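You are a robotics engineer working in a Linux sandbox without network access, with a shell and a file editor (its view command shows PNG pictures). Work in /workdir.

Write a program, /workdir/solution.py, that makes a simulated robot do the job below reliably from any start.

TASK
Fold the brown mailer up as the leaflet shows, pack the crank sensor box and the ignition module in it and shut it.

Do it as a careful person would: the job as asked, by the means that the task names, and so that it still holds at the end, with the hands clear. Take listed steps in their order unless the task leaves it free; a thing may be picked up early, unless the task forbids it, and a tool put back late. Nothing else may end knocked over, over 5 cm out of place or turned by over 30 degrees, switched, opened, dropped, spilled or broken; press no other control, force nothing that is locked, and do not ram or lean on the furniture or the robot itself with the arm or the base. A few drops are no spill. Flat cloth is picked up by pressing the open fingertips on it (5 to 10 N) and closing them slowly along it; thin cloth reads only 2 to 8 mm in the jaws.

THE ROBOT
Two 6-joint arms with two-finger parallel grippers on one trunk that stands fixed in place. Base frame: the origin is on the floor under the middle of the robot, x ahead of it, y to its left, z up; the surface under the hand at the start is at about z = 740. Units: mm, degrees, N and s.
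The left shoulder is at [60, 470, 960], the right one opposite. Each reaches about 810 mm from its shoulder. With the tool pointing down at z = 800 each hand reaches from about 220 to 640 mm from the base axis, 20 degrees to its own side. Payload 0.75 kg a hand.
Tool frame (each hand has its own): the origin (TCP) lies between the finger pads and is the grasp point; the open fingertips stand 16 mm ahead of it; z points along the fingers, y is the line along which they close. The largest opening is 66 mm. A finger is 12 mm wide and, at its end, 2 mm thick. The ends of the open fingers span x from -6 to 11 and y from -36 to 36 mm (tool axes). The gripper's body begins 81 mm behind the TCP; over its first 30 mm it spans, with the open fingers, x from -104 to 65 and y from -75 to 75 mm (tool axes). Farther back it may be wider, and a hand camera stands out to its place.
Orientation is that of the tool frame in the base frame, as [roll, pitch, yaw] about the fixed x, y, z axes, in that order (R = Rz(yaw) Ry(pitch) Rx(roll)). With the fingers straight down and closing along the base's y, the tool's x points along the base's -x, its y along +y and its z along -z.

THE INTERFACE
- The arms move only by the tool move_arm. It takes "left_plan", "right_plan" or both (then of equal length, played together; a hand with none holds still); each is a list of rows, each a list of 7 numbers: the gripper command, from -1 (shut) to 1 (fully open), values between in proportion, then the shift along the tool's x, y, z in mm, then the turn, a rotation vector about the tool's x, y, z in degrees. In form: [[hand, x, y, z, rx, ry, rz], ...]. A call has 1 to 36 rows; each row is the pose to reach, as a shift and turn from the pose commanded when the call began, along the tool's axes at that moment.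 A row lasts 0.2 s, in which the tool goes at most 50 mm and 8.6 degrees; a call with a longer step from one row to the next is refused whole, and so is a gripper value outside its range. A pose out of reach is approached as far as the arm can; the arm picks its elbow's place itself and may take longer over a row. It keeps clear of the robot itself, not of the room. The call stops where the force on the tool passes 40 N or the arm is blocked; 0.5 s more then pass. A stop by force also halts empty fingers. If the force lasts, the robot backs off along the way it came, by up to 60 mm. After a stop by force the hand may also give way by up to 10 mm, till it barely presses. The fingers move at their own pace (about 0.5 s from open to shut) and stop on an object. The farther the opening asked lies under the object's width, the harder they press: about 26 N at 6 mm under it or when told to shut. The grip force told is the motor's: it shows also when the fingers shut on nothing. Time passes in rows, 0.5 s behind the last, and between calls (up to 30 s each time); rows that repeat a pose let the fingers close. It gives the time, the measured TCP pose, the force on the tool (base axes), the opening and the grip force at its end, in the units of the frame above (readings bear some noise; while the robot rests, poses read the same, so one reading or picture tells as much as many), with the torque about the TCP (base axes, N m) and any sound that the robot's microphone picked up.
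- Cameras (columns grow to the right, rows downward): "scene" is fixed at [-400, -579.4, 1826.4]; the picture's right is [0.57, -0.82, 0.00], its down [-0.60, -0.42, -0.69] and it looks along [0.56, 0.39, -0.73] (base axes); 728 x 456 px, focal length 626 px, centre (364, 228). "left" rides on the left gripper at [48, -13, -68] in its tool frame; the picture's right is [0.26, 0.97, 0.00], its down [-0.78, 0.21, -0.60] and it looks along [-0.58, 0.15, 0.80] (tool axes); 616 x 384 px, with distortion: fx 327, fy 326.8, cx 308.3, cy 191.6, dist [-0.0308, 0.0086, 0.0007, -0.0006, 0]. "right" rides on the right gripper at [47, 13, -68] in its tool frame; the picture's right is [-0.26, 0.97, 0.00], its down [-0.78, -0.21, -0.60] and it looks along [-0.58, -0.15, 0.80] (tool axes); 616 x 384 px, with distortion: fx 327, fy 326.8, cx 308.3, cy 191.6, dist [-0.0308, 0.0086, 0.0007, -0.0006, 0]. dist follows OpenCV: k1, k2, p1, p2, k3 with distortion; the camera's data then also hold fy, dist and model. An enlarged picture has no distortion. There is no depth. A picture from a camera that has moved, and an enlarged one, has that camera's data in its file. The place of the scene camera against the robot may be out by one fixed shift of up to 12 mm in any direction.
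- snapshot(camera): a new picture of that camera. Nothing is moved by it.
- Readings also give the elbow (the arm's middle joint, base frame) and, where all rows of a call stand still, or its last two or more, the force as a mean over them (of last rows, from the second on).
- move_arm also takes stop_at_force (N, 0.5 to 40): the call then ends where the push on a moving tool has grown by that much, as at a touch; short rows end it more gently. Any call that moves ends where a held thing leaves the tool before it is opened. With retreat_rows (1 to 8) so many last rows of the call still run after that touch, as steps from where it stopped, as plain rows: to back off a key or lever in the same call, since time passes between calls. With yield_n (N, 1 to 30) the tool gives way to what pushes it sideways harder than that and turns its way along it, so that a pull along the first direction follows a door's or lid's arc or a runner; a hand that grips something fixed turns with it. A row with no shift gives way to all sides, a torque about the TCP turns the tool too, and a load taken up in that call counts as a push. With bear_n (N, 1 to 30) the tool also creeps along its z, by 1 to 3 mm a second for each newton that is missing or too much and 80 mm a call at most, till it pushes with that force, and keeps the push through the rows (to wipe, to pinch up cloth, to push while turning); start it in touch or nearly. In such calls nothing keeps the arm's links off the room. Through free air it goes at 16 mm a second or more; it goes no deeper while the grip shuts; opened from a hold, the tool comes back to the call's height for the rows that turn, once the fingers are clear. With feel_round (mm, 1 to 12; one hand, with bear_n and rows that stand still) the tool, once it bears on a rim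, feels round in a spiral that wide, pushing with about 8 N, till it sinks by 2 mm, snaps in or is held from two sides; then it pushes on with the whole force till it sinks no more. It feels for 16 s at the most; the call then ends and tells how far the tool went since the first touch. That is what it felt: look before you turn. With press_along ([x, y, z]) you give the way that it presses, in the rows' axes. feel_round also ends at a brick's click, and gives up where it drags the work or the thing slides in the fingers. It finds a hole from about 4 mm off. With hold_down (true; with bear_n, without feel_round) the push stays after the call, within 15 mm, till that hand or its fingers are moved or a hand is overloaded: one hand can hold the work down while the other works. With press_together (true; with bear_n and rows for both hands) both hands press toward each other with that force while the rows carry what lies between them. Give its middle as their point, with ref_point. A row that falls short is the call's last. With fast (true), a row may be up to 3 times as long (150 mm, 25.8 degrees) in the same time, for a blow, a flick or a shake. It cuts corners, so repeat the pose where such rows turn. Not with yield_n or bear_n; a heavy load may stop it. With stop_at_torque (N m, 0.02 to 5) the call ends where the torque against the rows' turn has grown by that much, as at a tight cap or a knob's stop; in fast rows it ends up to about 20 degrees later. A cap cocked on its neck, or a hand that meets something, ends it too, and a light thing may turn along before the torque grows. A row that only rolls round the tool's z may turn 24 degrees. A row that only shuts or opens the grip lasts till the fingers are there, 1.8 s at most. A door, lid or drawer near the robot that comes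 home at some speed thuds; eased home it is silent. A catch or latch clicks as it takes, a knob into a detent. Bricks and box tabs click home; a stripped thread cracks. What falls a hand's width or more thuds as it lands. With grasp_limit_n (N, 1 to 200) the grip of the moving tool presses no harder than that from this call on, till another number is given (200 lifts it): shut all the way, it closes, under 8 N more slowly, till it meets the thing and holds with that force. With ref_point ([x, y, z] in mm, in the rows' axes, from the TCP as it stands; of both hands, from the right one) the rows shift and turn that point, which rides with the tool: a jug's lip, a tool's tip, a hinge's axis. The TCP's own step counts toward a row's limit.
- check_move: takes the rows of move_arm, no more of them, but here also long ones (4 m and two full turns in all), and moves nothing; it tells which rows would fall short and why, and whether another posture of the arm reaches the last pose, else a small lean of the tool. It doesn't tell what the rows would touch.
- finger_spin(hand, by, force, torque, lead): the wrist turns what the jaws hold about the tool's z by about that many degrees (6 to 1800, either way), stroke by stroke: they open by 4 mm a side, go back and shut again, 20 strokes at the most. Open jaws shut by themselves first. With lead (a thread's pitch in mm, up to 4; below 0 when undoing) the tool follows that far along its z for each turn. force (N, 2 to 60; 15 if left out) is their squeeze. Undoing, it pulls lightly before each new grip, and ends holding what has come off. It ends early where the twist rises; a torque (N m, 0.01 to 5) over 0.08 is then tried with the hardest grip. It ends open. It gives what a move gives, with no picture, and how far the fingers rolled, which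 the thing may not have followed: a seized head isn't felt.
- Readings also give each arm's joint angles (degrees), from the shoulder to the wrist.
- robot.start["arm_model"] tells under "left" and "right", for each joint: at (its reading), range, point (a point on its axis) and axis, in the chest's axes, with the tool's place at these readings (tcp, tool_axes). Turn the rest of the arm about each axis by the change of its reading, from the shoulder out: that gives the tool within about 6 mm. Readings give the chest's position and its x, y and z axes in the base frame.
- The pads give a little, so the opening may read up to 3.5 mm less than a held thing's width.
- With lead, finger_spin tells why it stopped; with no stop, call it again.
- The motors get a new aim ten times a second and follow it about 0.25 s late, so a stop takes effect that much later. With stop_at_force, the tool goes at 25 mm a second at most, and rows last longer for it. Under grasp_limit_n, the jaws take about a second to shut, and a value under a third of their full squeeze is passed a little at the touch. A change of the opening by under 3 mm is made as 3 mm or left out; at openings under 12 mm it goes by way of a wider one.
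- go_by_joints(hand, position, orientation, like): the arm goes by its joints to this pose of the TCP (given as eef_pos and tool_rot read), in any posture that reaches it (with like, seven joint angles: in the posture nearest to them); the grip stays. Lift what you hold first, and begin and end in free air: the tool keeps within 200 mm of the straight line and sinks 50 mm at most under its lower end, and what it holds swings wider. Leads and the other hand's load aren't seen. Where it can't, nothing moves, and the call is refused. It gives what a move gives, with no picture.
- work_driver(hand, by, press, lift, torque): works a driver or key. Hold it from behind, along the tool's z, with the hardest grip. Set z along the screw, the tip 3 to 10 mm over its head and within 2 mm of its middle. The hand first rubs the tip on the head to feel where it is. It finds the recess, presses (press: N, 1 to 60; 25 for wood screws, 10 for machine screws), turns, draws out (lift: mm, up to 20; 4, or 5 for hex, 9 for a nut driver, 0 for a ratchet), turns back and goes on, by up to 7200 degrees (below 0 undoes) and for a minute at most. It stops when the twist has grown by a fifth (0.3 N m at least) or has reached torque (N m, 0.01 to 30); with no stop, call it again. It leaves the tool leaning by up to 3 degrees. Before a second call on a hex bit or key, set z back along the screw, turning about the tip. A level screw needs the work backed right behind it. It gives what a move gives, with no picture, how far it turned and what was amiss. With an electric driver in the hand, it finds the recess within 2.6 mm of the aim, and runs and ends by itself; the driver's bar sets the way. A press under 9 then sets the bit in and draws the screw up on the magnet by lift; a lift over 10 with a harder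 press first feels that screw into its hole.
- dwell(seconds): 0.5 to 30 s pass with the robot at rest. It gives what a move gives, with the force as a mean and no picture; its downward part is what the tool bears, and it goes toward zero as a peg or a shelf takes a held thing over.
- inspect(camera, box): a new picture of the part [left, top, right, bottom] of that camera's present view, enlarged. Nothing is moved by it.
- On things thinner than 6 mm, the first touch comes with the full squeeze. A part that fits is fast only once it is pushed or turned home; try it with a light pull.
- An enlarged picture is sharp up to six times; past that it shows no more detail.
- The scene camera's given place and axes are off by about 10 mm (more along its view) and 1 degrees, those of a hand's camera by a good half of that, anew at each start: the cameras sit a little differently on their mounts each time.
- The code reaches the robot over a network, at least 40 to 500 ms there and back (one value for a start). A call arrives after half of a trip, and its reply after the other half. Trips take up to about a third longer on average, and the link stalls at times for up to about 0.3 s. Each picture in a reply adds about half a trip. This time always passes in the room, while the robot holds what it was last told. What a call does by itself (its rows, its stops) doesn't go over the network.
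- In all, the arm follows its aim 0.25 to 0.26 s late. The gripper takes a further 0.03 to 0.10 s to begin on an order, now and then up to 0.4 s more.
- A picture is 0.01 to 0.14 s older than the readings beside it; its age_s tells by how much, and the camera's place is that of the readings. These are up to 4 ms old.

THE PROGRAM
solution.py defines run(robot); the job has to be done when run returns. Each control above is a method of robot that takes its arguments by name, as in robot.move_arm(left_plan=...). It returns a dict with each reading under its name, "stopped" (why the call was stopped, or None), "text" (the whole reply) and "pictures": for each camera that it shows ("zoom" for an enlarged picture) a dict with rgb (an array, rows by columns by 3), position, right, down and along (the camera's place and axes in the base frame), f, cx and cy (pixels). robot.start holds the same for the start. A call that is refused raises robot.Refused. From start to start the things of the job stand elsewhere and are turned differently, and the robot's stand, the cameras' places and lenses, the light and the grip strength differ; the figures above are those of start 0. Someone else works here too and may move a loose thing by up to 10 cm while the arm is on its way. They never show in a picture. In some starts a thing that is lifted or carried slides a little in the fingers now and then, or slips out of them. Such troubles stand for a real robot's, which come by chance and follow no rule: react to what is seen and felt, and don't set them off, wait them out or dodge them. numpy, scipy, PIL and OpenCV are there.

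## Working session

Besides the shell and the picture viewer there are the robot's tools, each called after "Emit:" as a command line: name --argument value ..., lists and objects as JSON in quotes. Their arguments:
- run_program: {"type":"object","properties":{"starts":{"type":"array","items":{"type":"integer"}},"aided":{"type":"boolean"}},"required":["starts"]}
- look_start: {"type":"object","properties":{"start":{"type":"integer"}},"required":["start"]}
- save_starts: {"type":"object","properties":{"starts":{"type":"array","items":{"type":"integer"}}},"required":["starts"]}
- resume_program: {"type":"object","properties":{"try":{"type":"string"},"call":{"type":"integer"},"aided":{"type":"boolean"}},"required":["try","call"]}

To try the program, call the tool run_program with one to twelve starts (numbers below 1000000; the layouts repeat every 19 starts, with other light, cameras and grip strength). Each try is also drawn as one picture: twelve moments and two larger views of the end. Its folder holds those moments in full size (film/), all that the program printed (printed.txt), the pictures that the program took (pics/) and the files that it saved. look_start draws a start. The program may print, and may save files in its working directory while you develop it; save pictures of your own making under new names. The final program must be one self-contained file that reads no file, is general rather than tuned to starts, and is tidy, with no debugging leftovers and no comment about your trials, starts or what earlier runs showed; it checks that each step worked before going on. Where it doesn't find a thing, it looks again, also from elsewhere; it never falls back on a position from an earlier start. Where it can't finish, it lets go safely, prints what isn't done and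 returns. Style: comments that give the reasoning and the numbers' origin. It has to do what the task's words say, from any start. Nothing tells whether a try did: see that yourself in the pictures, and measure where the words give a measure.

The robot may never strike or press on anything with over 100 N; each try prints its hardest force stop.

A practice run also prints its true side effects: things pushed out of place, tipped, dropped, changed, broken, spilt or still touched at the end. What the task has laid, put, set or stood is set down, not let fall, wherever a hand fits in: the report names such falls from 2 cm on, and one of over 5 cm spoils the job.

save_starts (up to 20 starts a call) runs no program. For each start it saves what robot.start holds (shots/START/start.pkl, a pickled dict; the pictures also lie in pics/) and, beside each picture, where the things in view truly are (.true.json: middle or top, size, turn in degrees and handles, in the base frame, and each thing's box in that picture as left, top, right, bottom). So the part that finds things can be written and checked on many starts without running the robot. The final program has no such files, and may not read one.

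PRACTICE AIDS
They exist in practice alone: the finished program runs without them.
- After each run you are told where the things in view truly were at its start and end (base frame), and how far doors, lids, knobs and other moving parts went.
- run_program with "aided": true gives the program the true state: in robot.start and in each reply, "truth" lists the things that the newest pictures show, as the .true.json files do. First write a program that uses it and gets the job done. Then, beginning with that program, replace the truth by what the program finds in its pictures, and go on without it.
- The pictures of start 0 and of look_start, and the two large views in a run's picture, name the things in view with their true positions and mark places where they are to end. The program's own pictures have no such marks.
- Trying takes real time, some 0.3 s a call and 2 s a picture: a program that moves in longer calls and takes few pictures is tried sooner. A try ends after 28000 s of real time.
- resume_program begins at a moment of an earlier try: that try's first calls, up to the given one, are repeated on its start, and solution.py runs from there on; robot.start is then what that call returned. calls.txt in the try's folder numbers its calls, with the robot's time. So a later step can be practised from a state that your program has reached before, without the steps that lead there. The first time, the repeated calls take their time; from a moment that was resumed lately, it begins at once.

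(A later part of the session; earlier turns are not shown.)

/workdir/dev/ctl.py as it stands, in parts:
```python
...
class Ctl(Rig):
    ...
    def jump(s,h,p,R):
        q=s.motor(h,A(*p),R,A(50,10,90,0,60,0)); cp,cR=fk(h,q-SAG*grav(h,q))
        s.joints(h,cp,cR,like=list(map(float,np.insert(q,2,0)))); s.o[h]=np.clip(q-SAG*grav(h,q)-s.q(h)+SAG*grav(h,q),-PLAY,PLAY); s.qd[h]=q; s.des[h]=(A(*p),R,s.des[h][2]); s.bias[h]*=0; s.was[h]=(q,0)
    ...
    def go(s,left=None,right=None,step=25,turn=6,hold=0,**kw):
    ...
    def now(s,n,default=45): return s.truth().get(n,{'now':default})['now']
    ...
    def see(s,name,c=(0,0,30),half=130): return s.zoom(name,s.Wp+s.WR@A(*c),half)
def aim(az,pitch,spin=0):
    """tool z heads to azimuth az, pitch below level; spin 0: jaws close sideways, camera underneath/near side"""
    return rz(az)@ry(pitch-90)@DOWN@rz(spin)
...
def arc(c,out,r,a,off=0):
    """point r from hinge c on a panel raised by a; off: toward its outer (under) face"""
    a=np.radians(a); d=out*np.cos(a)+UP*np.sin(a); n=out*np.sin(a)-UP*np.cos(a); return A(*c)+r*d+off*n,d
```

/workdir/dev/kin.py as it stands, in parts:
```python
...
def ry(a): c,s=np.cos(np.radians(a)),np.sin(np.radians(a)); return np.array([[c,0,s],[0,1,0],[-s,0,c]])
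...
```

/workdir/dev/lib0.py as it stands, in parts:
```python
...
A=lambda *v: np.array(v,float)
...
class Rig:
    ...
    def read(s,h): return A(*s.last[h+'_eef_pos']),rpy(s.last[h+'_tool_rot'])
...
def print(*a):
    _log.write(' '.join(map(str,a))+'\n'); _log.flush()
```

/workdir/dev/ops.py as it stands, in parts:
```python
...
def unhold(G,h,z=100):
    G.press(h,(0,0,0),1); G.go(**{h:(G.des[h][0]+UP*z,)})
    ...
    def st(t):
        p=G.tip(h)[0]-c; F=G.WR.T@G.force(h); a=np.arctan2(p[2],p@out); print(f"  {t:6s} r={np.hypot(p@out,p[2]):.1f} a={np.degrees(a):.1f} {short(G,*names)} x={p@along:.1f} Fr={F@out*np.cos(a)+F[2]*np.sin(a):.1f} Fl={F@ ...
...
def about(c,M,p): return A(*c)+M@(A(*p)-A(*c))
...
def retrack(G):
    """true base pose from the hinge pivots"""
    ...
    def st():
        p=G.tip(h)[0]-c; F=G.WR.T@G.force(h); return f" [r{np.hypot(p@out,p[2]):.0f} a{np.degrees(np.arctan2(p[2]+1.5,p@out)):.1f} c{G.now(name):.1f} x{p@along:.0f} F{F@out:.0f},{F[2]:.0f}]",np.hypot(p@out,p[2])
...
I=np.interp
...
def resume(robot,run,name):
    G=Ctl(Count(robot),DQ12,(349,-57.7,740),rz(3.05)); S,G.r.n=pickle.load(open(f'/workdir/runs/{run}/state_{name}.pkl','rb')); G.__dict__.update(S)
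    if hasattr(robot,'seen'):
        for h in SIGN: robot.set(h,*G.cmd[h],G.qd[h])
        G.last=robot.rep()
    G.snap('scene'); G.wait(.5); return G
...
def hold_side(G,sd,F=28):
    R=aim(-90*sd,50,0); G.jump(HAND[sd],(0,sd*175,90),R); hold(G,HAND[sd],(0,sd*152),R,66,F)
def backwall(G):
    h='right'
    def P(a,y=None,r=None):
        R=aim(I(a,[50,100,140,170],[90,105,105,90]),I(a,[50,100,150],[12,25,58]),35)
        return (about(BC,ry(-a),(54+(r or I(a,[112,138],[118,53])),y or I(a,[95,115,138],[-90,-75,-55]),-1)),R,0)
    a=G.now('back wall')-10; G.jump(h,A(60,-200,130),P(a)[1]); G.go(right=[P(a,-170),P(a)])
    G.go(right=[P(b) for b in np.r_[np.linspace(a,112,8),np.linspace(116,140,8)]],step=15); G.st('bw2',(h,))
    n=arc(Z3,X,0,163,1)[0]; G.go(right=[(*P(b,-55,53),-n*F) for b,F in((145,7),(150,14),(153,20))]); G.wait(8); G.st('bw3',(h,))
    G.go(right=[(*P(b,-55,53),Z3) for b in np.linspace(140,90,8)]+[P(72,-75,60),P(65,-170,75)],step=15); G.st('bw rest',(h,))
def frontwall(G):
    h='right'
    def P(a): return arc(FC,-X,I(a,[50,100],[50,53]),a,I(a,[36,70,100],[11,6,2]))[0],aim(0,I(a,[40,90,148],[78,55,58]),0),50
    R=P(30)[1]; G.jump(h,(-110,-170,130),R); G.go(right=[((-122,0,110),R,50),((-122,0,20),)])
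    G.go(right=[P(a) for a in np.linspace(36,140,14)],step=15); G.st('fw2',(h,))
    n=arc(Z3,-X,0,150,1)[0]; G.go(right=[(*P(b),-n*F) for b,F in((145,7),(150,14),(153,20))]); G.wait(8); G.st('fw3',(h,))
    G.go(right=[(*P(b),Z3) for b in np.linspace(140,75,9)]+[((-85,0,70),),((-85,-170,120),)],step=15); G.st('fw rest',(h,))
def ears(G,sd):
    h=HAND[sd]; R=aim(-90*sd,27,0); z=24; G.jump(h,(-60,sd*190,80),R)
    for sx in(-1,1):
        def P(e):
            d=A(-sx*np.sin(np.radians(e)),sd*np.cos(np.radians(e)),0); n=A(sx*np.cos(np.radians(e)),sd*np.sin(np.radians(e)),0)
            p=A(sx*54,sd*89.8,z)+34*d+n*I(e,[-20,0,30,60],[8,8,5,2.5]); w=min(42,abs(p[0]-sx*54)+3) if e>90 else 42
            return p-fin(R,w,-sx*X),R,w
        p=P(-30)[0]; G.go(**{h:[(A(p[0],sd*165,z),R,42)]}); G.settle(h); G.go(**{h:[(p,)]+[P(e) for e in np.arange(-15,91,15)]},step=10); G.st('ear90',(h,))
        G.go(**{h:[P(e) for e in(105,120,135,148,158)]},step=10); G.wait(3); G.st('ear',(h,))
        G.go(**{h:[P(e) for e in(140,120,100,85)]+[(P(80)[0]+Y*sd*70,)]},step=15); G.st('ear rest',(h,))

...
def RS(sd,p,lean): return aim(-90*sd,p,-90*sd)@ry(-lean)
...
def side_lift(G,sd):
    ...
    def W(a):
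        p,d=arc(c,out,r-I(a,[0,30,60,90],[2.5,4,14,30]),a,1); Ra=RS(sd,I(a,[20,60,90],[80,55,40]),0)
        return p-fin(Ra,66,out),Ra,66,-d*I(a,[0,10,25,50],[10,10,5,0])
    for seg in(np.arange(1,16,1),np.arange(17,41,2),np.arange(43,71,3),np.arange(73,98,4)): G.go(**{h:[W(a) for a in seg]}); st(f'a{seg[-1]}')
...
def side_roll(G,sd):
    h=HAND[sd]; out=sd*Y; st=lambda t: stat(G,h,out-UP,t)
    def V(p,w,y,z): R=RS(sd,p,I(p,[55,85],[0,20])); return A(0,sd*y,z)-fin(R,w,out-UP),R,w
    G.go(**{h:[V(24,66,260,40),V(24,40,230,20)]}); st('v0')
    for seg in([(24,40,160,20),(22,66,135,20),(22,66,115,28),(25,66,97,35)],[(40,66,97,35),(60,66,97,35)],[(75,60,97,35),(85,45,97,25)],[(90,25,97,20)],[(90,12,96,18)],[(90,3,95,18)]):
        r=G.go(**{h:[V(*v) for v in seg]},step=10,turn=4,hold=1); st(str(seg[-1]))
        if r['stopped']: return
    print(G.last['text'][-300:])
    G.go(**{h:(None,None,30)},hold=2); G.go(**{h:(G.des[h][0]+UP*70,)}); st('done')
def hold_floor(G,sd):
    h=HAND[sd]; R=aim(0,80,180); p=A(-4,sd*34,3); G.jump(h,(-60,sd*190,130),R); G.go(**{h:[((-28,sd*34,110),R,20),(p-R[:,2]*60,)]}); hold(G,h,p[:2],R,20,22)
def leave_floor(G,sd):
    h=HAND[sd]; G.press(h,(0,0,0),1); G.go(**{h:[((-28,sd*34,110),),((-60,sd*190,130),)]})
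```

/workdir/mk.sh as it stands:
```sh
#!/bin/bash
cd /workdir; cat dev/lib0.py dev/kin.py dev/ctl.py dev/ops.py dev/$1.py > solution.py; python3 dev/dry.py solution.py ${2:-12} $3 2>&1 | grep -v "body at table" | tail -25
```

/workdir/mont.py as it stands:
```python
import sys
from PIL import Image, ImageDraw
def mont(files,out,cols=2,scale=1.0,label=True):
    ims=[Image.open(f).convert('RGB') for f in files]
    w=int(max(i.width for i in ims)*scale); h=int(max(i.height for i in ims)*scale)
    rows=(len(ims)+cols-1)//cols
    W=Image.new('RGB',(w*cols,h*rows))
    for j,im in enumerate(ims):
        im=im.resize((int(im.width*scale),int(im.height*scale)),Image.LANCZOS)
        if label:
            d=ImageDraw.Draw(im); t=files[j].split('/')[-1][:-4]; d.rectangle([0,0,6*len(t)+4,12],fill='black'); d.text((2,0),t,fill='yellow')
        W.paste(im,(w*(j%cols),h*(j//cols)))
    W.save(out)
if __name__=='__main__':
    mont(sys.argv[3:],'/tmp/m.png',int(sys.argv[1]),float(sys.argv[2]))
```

```bash
cd /workdir; cat > lg.sh <<'E'
#!/bin/bash
cd /workdir; cd $(ls -d runs/* | tail -1); sed -n "/${1:-.}/,\$p" log.txt | sed 's/ L[BF]E=-[0-9]*//g; s/ [A-Z]*=-\?[12]\b//g; s/ RLW=[12][0-9]//; s/  */ /g' | cut -c1-${2:-190}
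E
chmod +x lg.sh; cd $(ls -d runs/* | tail -1); grep "MARK\|^bw" log.txt | cut -c1-220; /workdir/lg.sh "MARK ears"
```

```text
bw        t=79 | L [-28.8  74.7   6.7] e=[ 3.2 -1.3  1.7] F=[ 0. -1. 22.] w=30 | R [-25.7 -95.7 113.2] e=[ 6.4 -3.3  0.2] F=[ 3. -1.  2.] w=66 B[-3 -2  1]/-2/0 BW=107 FW=26 LOW=1 L=6 RLW=26 ROW=1
bw rest   t=84 | R [ 113.5 -160.   120.5] e=[ 1.6 -0.6 -3.6] F=[ 3.  0. -2.] w=66 B[-3 -2  1]/-2/0 BW=56 FW=26 LOW=1 L=1 RLW=17
MARK placed 64
bw2       t=125 | R [ 21.5 -57.   43.2] e=[ 6.5 -2.   5.7] F=[-1. -3.  4.] w=0 B[ 0 -1  2]/-0/0 BW=134 L=2 RLW=17
bw3       t=135 | R [ 15.2 -68.5  24.7] e=[  7.3 -13.5  -3.1] F=[9. 1. 9.] w=0 B[-11  -1   1]/-4/0 BW=144 LBE=-17 L=1 RBE=-17 RLW=17
bw rest   t=139 | R [  89.  -169.5   67. ] e=[ 1.   0.5 -1.4] F=[ 4.  1. -2.] w=0 B[-11  -1   2]/-4/0 BW=84 LBE=-4 RBE=-4 RLW=17
MARK walls 80
MARK ears 96
MARK liftR 124
MARK rollR 133
MARK ears 96
hold t=212 | L [-2.3 35.9 3.3] e=[ 1.7 1.9 -1.7] F=[ 1. -2. 22.] w=20 B[0 0 1]/1/0 BW=80 FW=70 RBE=89 RFE=93
 edge tip=[ 0. -221.9 1. ] F=[ -1. -10. -0.] w=66.0 B[0 1 1]/1/0 BW=80 FW=70 RBE=89 RFE=93 
 a15 tip=[ 0.6 -216. 31.4] F=[ 0. -6. -2.] w=66.0 B[0 1 1]/1/0 BW=80 FW=70 RBE=89 RFE=93 RIW=10 ROW=4 RWT=10 
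 a39 tip=[ -1.2 -187.5 75.9] F=[ 3. 1. -1.] w=66.0 B[0 1 1]/1/0 BW=80 FW=70 RBE=89 RFE=93 
 a70 tip=[ 0.3 -133.5 105.6] F=[-2. -2. 0.] w=66.0 B[0 1 1]/1/0 BW=80 FW=70 RBE=89 RFE=93 
 a97 tip=[ -1.4 -82.8 101.7] F=[-2. -2. 1.] w=66.0 B[0 1 1]/1/0 BW=80 FW=70 RBE=89 RFE=93 
 rest tip=[ 0.2 -265.2 81.6] F=[ 3. 2. -2.] w=66.0 B[0 1 1]/1/0 BW=80 FW=70 RBE=89 RFE=93 
hold t=250 | L [ 0.3 152.1 5.8] e=[0.3 0.1 0.8] F=[ 1. -3. 28.] w=66 B[0 1 2]/1/0 BW=80 FW=70
 retrack [-0. 1. 0.] 0.6
MARK liftR 124
 v0 tip=[ 0.2 -230.1 20.5] F=[-2. -1. 2.] w=40.0 B[0 0 2]/0/0 RBE=89 RFE=93 
 (25, 66, 97, 35) tip=[ -1.2 -97.8 34.1] F=[ 0. 0. -2.] w=66.0 B[0 0 2]/0/0 BW=80 RBE=89 RFE=93 
 (60, 66, 97, 35) tip=[ 0.3 -98.4 36. ] F=[-2. -2. 2.] w=66.0 B[0 0 2]/0/0 BW=80 FW=70 RBE=89 RFE=93 
 (85, 45, 97, 25) tip=[ 0.4 -97.8 26.1] F=[-2. -3. 2.] w=45.2 B[0 0 2]/0/0 BW=80 FW=70 RBE=89 RFE=93 
 (90, 25, 97, 20) tip=[ 0.7 -96.9 21.3] F=[-2. -3. 1.] w=25.0 B[0 0 2]/0/0 BW=80 FW=70 RBE=89 RFE=93 
 (90, 12, 96, 18) tip=[ 1.8 -95.6 18.1] F=[ 3. 3. -1.] w=12.0 B[0 0 2]/0/0 BW=80 RBE=89 RFE=93 
 (90, 3, 95, 18) tip=[ 2.4 -96.3 17. ] F=[ 4. 3. -2.] w=4.0 B[0 0 2]/0/0 BW=80 RBE=84 RFE=85 
ht_gripper_force: 0.1
right_joint angles: [52.7, 38.8, 0.0, 91.6, -23.4, 41.2, 73.0]
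right_elbow: [201.9, -282.9, 1156.1]
right joints allow a turn about the tool's z of: [100.0, -250.0]
chest position: [-0.2, -0.2, 960.1]
chest axes: [[1.0, 0.0, 0.0004], [0.0, 1.0, 0.0002], [-0.0004, -0.0002, 1.0]]
 done tip=[ 2.2 -111. 86.2] F=[ 0. 1. -2.] w=30.0 B[0 0 2]/0/0 RBE=84 RFE=91 
MARK rollR 133
```

```bash
cd /workdir; ./lg.sh "^fw3" 210 | head -16; python3 mont.py 3 0.6 runs/032_start12/film/0[89]* runs/032_start12/film/10*
```

```text
fw3 t=158 | R [-12.9 6.7 27.7] e=[-5.2 6.7 0.4] F=[-8. 3. 13.] w=49 B[2 0 1]/1/0 BW=84 FW=149 RBE=-4 RFE=-28
fw rest t=164 | R [ -84.8 -169.9 120.3] e=[0.2 0.1 0.3] F=[ 2. 3. -1.] w=50 B[2 0 2]/1/0 FW=88 RFE=-12
 retrack [2.2 0.3 0. ] 0.9
MARK walls 80
ear90 t=175 | R [-39.4 -96. 23.4] e=[ 1.9 -3.7 -0.6] F=[-2. -3. 2.] w=42 B[0 0 2]/0/0 FW=91 RBE=-4 RFE=84
ear t=180 | R [-40.2 -65. 24.1] e=[ 8.1 -5.8 0.1] F=[ 0. -3. 2.] w=18 B[0 0 2]/0/0 BW=84 FW=72 RBE=-4 RFE=161
ear rest t=183 | R [ -41.1 -169.2 23.6] e=[ 1.2 -1. -0.4] F=[ 2. 0. -3.] w=42 B[-1 0 2]/0/0 RBE=-4 RFE=93
ear90 t=191 | R [ 43.9 -95.6 21.3] e=[ 2.6 -3.3 -2.7] F=[-2. -3. 0.] w=42 B[-1 0 2]/0/0 BW=89 RBE=84 RFE=93
ear t=196 | R [ 51.2 -61. 23.3] e=[ 2.9 -1.8 -0.7] F=[-3. -3. 2.] w=18 B[-1 0 2]/0/0 BW=81 RBE=156 RFE=93
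ear rest t=199 | R [ 43.6 -168.6 21.3] e=[ 1.3 -0.4 -2.7] F=[ 4. 0. -2.] w=42 B[-1 0 2]/0/0 RBE=89 RFE=93
 retrack [-1. 0. 0.] -0.6
MARK ears 96
hold t=212 | L [-2.3 35.9 3.3] e=[ 1.7 1.9 -1.7] F=[ 1. -2. 22.] w=20 B[0 0 1]/1/0 BW=80 FW=70 RBE=89 RFE=93
 edge tip=[ 0. -221.9 1. ] F=[ -1. -10. -0.] w=66.0 B[0 1 1]/1/0 BW=80 FW=70 RBE=89 RFE=93 
 a15 tip=[ 0.6 -216. 31.4] F=[ 0. -6. -2.] w=66.0 B[0 1 1]/1/0 BW=80 FW=70 RBE=89 RFE=93 RIW=10 ROW=4 RWT=10 
 a39 tip=[ -1.2 -187.5 75.9] F=[ 3. 1. -1.] w=66.0 B[0 1 1]/1/0 BW=80 FW=70 RBE=89 RFE=93 
```

```bash
cd /workdir; python3 - <<'E'
s=open('/workdir/dev/ops.py').read()
s=s.replace("w=min(42,abs(p[0]-sx*54)+3) if e>90 else 42","w=min(48,abs(p[0]-sx*54)+I(e,[90,125,158],[14,11,3])) if e>90 else I(e,[0,70],[30,48])")
s=s.replace("G.go(**{h:[(A(p[0],sd*165,z),R,42)]})","G.go(**{h:[(A(p[0],sd*165,z),R,30)]})")
s=s.replace("r-I(a,[0,30,60,90],[2.5,4,14,30]),a,1); Ra=RS(sd,I(a,[20,60,90],[80,55,40]),0)","r-I(a,[0,12,25,45,90],[2.5,4,9,16,30]),a,1); Ra=RS(sd,I(a,[25,60,90],[80,55,40]),0)").replace("-d*I(a,[0,10,25,50],[10,10,5,0])","-d*I(a,[0,5,25,55],[10,12,10,0])")
a=s.index('def backwall('); b=s.index('def frontwall(')
s=s[:a]+'''def backwall(G):
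    h='right'
    def P(a,y=None,r=None):
        R=aim(I(a,[50,100,130,145],[90,105,110,125]),I(a,[50,100,145],[12,25,60]),35)
        return (about(BC,ry(-a),(54+(r or I(a,[110,130],[118,54])),y or I(a,[95,115,125,142],[-90,-75,-50,0]),-1)),R,0)
    a=G.now('back wall')-10; G.jump(h,A(60,-200,130),P(a)[1]); G.go(right=[P(a,-170),P(a)])
    G.go(right=[P(b) for b in np.r_[np.linspace(a,110,8),np.linspace(114,142,9)]],step=15); G.st('bw2',(h,))
    n=arc(Z3,X,0,150,1)[0]; G.go(right=[(*P(b),-n*F) for b,F in((145,7),(148,15),(150,23))]); G.wait(8); G.st('bw3',(h,))
    G.go(right=[(*P(b,y,54),Z3) for b,y in zip(np.linspace(140,90,8),np.linspace(-1,-70,8))]+[P(74,-75,60),P(68,-170,75)],step=15); G.st('bw rest',(h,))
'''+s[b:]
s=s.replace("    print(G.last['text'][-300:])\n","")
open('/workdir/dev/ops.py','w').write(s)
E
cat > dev/e20.py <<'E'
def run(robot):
    G=resume(robot,'032_start12','placed')
    hold_side(G,1); backwall(G); retrack(G); frontwall(G); retrack(G); G.mark('walls'); ears(G,-1); retrack(G); G.mark('ears')
    unhold(G,'left',60); hold_floor(G,1); side_lift(G,-1); leave_floor(G,1); hold_side(G,1); retrack(G); G.mark('liftR'); side_roll(G,-1); G.mark('rollR'); G.see('end',(0,0,80),200)
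E
./mk.sh e20; sed -n '63,66p' runs/032_start12/calls.txt
```

```text
dry ok 61 calls 147 s
63 109.0 s move_arm
64 109.1 s snapshot
65 111.2 s go_by_joints
66 112.7 s move_arm
```

Emit:
resume_program --try "032_start12" --call 64 --aided true

```text
start 12: the program crashed; ended at 109 s after 0 calls; force stops 0; side effects: none; picture: runs/033_start12/film.png
truly, at the start (base frame, mm): brown mailer middle [349.0, -58.0, 741.0], turned -87.0 degrees; crank sensor box middle [336.0, -364.0, 749.0], turned 153.0 degrees; brown mailer inside top [353.0, -57.0, 743.0], turned -87.0 degrees; ignition module middle [399.0, 300.0, 748.0], turned -128.0 degrees; brown mailer left wall top middle [340.0, 102.0, 742.0], turned to -0.0 degrees (shut 90.0, open 0.0); brown mailer left outer wall middle [342.0, 67.0, 742.0], turned to -0.0 degrees (shut 90.0, open 0.0); brown mailer left inner wall middle [338.0, 136.0, 742.0], turned to -0.0 degrees (shut 90.0, open 0.0); brown mailer left front ear middle [259.0, 51.0, 742.0], turned to -0.0 degrees (shut 90.0, open 0.0); brown mailer left back ear middle [427.0, 60.0, 741.0], turned to 0.0 degrees (shut 90.0, open 0.0); brown mailer front wall middle [264.0, -62.0, 741.0], turned to 0.0 degrees (shut 90.0, open 0.0); brown mailer back wall middle [434.0, -53.0, 741.0], turned to -0.0 degrees (shut 90.0, open 0.0); brown mailer left lid wing middle [513.0, 57.0, 741.0], turned to 0.0 degrees (shut 90.0, open 0.0); brown mailer right inner wall middle [359.0, -252.0, 741.0], turned to -0.0 degrees (shut 90.0, open 0.0); brown mailer right wall top middle [358.0, -217.0, 741.0], turned to -0.0 degrees (shut 90.0, open 0.0); brown mailer right outer wall middle [356.0, -183.0, 741.0], turned to -0.0 degrees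 (shut 90.0, open 0.0); brown mailer right front ear middle [271.0, -176.0, 741.0], turned to -0.0 degrees (shut 90.0, open 0.0)
truly, at the end (base frame, mm): brown mailer middle [412.0, -1.0, 742.0], turned -87.0 degrees; crank sensor box middle [336.0, -364.0, 749.0], turned 153.0 degrees; brown mailer inside top [416.0, -1.0, 743.0], turned -87.0 degrees; ignition module middle [399.0, 300.0, 748.0], turned -128.0 degrees; brown mailer left inner wall middle [400.0, 192.0, 742.0], turned to 0.1 degrees (shut 90.0, open 0.0); brown mailer right inner wall middle [423.0, -195.0, 741.0], turned to 0.1 degrees (shut 90.0, open 0.0); brown mailer right wall top middle [421.0, -161.0, 742.0], turned to -0.0 degrees (shut 90.0, open 0.0); brown mailer left wall top middle [402.0, 158.0, 742.0], turned to -0.1 degrees (shut 90.0, open 0.0); brown mailer right outer wall middle [419.0, -126.0, 742.0], turned to -0.0 degrees (shut 90.0, open 0.0); brown mailer left outer wall middle [404.0, 123.0, 742.0], turned to 0.0 degrees (shut 90.0, open 0.0); brown mailer right back ear middle [491.0, -111.0, 765.0], turned to 0.0 degrees (shut 90.0, open 0.0); brown mailer left back ear middle [478.0, 116.0, 765.0], turned to 0.1 degrees (shut 90.0, open 0.0); brown mailer right front ear middle [337.0, -120.0, 754.0], turned to 0.0 degrees (shut 90.0, open 0.0); brown mailer left front ear middle [324.0, 107.0, 754.0], turned to 0.0 degrees (shut 90.0, open 0.0); brown mailer right lid wing middle [539.0, -98.0, 836.0], turned to 16.9 degrees (shut 90.0, open 0.0); brown mailer left lid wing middle [532.0, 111.0, 832.0], turned to 0.1 degrees (shut 90.0, open 0.0)
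truly, parts that move: brown mailer left wall top turns from 90 (shut) to 0 (open) degrees: -0 at the start, -0.1 to -0 on the way, -0.1 at the end; brown mailer left outer wall turns from 90 (shut) to 0 (open) degrees: -0 at the start, -0 to 0.8 on the way, 0 at the end; brown mailer left inner wall turns from 90 (shut) to 0 (open) degrees: -0 at the start, -0 to 0.1 on the way, 0.1 at the end; brown mailer left front ear turns from 90 (shut) to 0 (open) degrees: -0 at the start, -0 to -0 on the way, 0 at the end; brown mailer left back ear turns from 90 (shut) to 0 (open) degrees: 0 at the start, 0 to 0.1 on the way, 0.1 at the end; brown mailer front wall turns from 90 (shut) to 0 (open) degrees: 0 at the start, 0 to 61 on the way, 25.5 at the end; brown mailer back wall turns from 90 (shut) to 0 (open) degrees: -0 at the start, -0 to 106.6 on the way, 55.8 at the end; brown mailer left lid wing turns from 90 (shut) to 0 (open) degrees: 0 at the start, 0 to 0.1 on the way, 0.1 at the end
Traceback (most recent call last):
  File "solution.py", line 384, in run
    G=resume(robot,'032_start12','placed')
  File "solution.py", line 311, in resume
    for h in SIGN: robot.set(h,*G.cmd[h],G.qd[h])
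                   ~~~~~~~~~^^^^^^^^^^^^^^^^^^^^^
TypeError: Robot.__getattr__.<locals>.call() takes 0 positional arguments but 4 were given
```

```bash
cd /workdir; ./lg.sh | grep -v "^hold\|retrack\|ear90\|^.w2"
```

```text
(no output)
```

```bash
cd /workdir; sed -i "s/if hasattr(robot,'seen'):/if type(robot).__name__=='Fake':/" dev/ops.py; ./mk.sh e20
```

```text
dry ok 61 calls 147 s
```

Emit:
resume_program --try "032_start12" --call 64 --aided true

```text
start 12: the program ran to its end; ended at 271 s after 73 calls; force stops 0; side effects: pk box right side is still touched; pk box right roll is still touched; pk box left side is still touched; pk box left roll is still touched; picture: runs/034_start12/film.png
truly, at the start (base frame, mm): brown mailer middle [349.0, -58.0, 741.0], turned -87.0 degrees; crank sensor box middle [336.0, -364.0, 749.0], turned 153.0 degrees; brown mailer inside top [353.0, -57.0, 743.0], turned -87.0 degrees; ignition module middle [399.0, 300.0, 748.0], turned -128.0 degrees; brown mailer left wall top middle [340.0, 102.0, 742.0], turned to -0.0 degrees (shut 90.0, open 0.0); brown mailer left outer wall middle [342.0, 67.0, 742.0], turned to -0.0 degrees (shut 90.0, open 0.0); brown mailer left inner wall middle [338.0, 136.0, 742.0], turned to -0.0 degrees (shut 90.0, open 0.0); brown mailer left front ear middle [259.0, 51.0, 742.0], turned to -0.0 degrees (shut 90.0, open 0.0); brown mailer left back ear middle [427.0, 60.0, 741.0], turned to 0.0 degrees (shut 90.0, open 0.0); brown mailer front wall middle [264.0, -62.0, 741.0], turned to 0.0 degrees (shut 90.0, open 0.0); brown mailer back wall middle [434.0, -53.0, 741.0], turned to -0.0 degrees (shut 90.0, open 0.0); brown mailer left lid wing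 middle [513.0, 57.0, 741.0], turned to 0.0 degrees (shut 90.0, open 0.0); brown mailer right inner wall middle [359.0, -252.0, 741.0], turned to -0.0 degrees (shut 90.0, open 0.0); brown mailer right wall top middle [358.0, -217.0, 741.0], turned to -0.0 degrees (shut 90.0, open 0.0); brown mailer right outer wall middle [356.0, -183.0, 741.0], turned to -0.0 degrees (shut 90.0, open 0.0); brown mailer right front ear middle [271.0, -176.0, 741.0], turned to -0.0 degrees (shut 90.0, open 0.0)
truly, at the end (base frame, mm): brown mailer middle [439.0, 13.0, 768.0], turned -79.0 degrees; crank sensor box middle [336.0, -364.0, 749.0], turned 153.0 degrees; brown mailer inside top [443.0, 15.0, 769.0], turned -79.0 degrees; ignition module middle [399.0, 300.0, 748.0], turned -128.0 degrees; brown mailer right wall top middle [464.0, -115.0, 840.0], turned to 34.4 degrees (shut 90.0, open 0.0); brown mailer left wall top middle [409.0, 168.0, 741.0], turned to 7.0 degrees (shut 90.0, open 0.0); brown mailer right outer wall middle [460.0, -95.0, 811.0], turned to 40.4 degrees (shut 90.0, open 0.0); brown mailer right inner wall middle [464.0, -114.0, 874.0], turned to 4.9 degrees (shut 90.0, open 0.0); brown mailer left inner wall middle [402.0, 202.0, 742.0], turned to 0.3 degrees (shut 90.0, open 0.0); brown mailer left outer wall middle [415.0, 134.0, 745.0], turned to 4.5 degrees (shut 90.0, open 0.0); brown mailer right front ear middle [401.0, -91.0, 823.0], turned to 52.5 degrees (shut 90.0, open 0.0); brown mailer right back ear middle [523.0, -73.0, 820.0], turned to -35.3 degrees (shut 90.0, open 0.0); brown mailer left back ear middle [482.0, 137.0, 776.0], turned to -35.6 degrees (shut 90.0, open 0.0); brown mailer right lid wing middle [495.0, -56.0, 901.0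], turned to 17.0 degrees (shut 90.0, open 0.0); brown mailer left front ear middle [344.0, 113.0, 767.0], turned to -5.7 degrees (shut 90.0, open 0.0); brown mailer left lid wing middle [462.0, 147.0, 860.0], turned to 0.1 degrees (shut 90.0, open 0.0)
truly, parts that move: brown mailer left wall top turns from 90 (shut) to 0 (open) degrees: -0 at the start, -0.1 to 7 on the way, 7 at the end; brown mailer left outer wall turns from 90 (shut) to 0 (open) degrees: -0 at the start, -0.3 to 4.5 on the way, 4.5 at the end; brown mailer left inner wall turns from 90 (shut) to 0 (open) degrees: -0 at the start, -0 to 0.3 on the way, 0.3 at the end; brown mailer left front ear turns from 90 (shut) to 0 (open) degrees: -0 at the start, -28.3 to -0 on the way, -5.7 at the end; brown mailer left back ear turns from 90 (shut) to 0 (open) degrees: 0 at the start, -73.7 to 0.1 on the way, -35.6 at the end; brown mailer front wall turns from 90 (shut) to 0 (open) degrees: 0 at the start, 0 to 148.7 on the way, 70.4 at the end; brown mailer back wall turns from 90 (shut) to 0 (open) degrees: -0 at the start, -0 to 161.4 on the way, 92.3 at the end; brown mailer left lid wing turns from 90 (shut) to 0 (open) degrees: 0 at the start, 0 to 0.1 on the way, 0.1 at the end
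```

```bash
cd /workdir; ./lg.sh | grep -v "^hold\|retrack\|ear90\|^.w2"; tail -2 $(ls -d runs/* | tail -1)/calls.txt
```

```text
bw3 t=137 | R [ 6.3 -6.7 20.8] e=[-2.2 -6.7 -9.9] F=[11. 2. 13.] w=0 B[-1 -2 1]/-0/0 BW=161 FW=25 RBE=-74
bw rest t=142 | R [ 85. -169.4 68.1] e=[ 0.5 0.6 -2. ] F=[ 4. 1. -4.] w=0 B[-1 -2 2]/-0/0 BW=95 FW=25 RBE=-35
fw3 t=161 | R [-14.7 7.2 26.7] e=[-7. 7.2 -0.7] F=[-9. 3. 13.] w=49 B[1 1 1]/0/0 BW=94 FW=149 RBE=-35 RFE=-28
fw rest t=166 | R [ -84.2 -170.5 119.7] e=[ 0.8 -0.5 -0.3] F=[ 2. 2. -1.] w=50 B[1 1 2]/0/0 BW=94 FW=88 RFE=-13
MARK walls 82
ear t=181 | R [-49. -59. 25.2] e=[-0.8 0.2 1.2] F=[-3. -1. 1.] w=18 B[22 10 2]/6/0 FW=93 RBE=-35 RFE=14
ear rest t=184 | R [ -44.4 -169.8 24.5] e=[ 0.8 -1.6 0.5] F=[ 2. 1. -3.] w=47 B[23 9 2]/6/0 BW=93 FW=88 RFE=14
ear t=196 | R [ 48.4 -59.1 23.7] e=[ 0.1 0.1 -0.3] F=[-4. -0. 1.] w=18 B[23 9 2]/6/0 BW=93 FW=88 RBE=-35 RFE=14
ear rest t=198 | R [ 45.4 -168.2 20.7] e=[ 0.1 -0.1 -3.3] F=[ 3. 1. -3.] w=47 B[23 9 2]/6/0 BW=93 RBE=-35 RFE=14
MARK ears 97
 edge tip=[ -1.6 -222.6 0.4] F=[ -4. -11. -1.] w=66.0 B[-1 -1 1]/0/0 BW=93 FW=88 RBE=-35 RFE=14 
 a15 tip=[ -1.4 -215.3 29.2] F=[-1. -8. -0.] w=66.0 B[-1 0 1]/0/0 BW=93 FW=88 RBE=-35 RFE=14 RIW=15 RWT=15 
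 a39 tip=[ -6.2 -179.4 64.8] F=[ 3. 1. -2.] w=66.0 B[-1 0 1]/0/0 BW=93 FW=66 RBE=-35 RFE=16 RIW=26 ROW=9 RWT=35 
 a70 tip=[ 0.1 -131.3 99.9] F=[-0. -1. 2.] w=66.0 B[-1 0 1]/0/0 BW=93 FW=70 RBE=-35 RFE=13 
 a97 tip=[ 0.9 -83.3 100.1] F=[-5. -1. 1.] w=66.0 B[-1 0 1]/0/0 BW=93 FW=70 RBE=-35 RFE=13 
 rest tip=[ 0.5 -259.6 74.8] F=[ 4. 2. -2.] w=66.0 B[-1 0 1]/0/0 BW=93 FW=70 RFE=13 RIW=8 RWT=15 
MARK liftR 127
 v0 tip=[ -0.8 -228.8 19.5] F=[-3. -0. 2.] w=39.8 B[0 0 2]/0/0 BW=93 RBE=-35 RFE=13 RIW=8 RWT=15 
 (25, 66, 97, 35) tip=[ 11.2 -130. 23.7] F=[ -5. -15. -1.] w=66.0 B[ 8 5 12]/3/5 BW=92 LOW=4 RBE=-35 RFE=13 RIW=14 ROW=6 RWT=16 
 (60, 66, 97, 35) tip=[ 15.3 -137.3 24. ] F=[ -6. -17. 0.] w=66.0 B[10 6 16]/3/7 BW=92 LOW=4 LWT=3 RBE=-35 RFE=14 RIW=20 ROW=6 RWT=44 
 (85, 45, 97, 25) tip=[ 26.6 -147.9 22.8] F=[ 3. -14. 4.] w=46.8 B[ 8 5 12]/3/4 BW=92 LWT=3 RBE=-35 RFE=16 RIW=13 ROW=9 RWT=70 
 (90, 25, 97, 20) tip=[ 25.4 -143.4 21.9] F=[ -1. -17. 7.] w=27.4 B[8 5 2]/3/0 BW=92 RBE=-35 RFE=39 RIW=4 ROW=29 RWT=60 
 (90, 12, 96, 18) tip=[ 26.3 -139.4 28.1] F=[ 7. -10. 9.] w=19.6 B[8 5 2]/3/0 BW=92 RBE=-35 RFE=43 RIW=-3 ROW=35 RWT=58 
 (90, 3, 95, 18) tip=[ 26.1 -138.7 29.1] F=[ 6. -9. 10.] w=18.4 B[8 5 2]/3/0 BW=92 RBE=-35 RFE=44 RIW=-4 ROW=35 RWT=57 
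 done tip=[ 7.7 -123.4 84.8] F=[ 2. -3. -1.] w=30.8 B[ 7 6 27]/2/11 BW=92 LOW=4 LWT=7 RBE=-35 RFE=53 RIW=5 ROW=41 RWT=35 
MARK rollR 136
136 270.4 s move_arm
137 270.6 s inspect
```

```bash
cd /workdir; ls dev runs | head -100
```

```text
dev:
a2.py
a3.py
a4.py
a5.py
clear.py
ctl.py
dry.py
e1.py
e10.py
e11.py
e12.py
e13.py
e14.py
e15.py
e16.py
e17.py
e18.py
e19.py
e2.py
e20.py
e3.py
e4.py
e5.py
e6.py
e7.py
e8.py
e9.py
env.py
flat.py
kin.py
lib0.py
model.py
mv.py
ops.py
rect.py
tr.py

runs:
002_start1
003_start15
004_start12
004_start31
005_start12
006_start12
007_start12
008_start12
009_start12
010_start12
011_start12
012_start12
013_start12
014_start12
015_start12
016_start12
017_start12
018_start12
019_start12
020_start12
021_start12
022_start12
023_start12
024_start12
025_start12
026_start12
027_start12
028_start12
029_start12
030_start12
031_start12
032_start12
033_start12
034_start12
```

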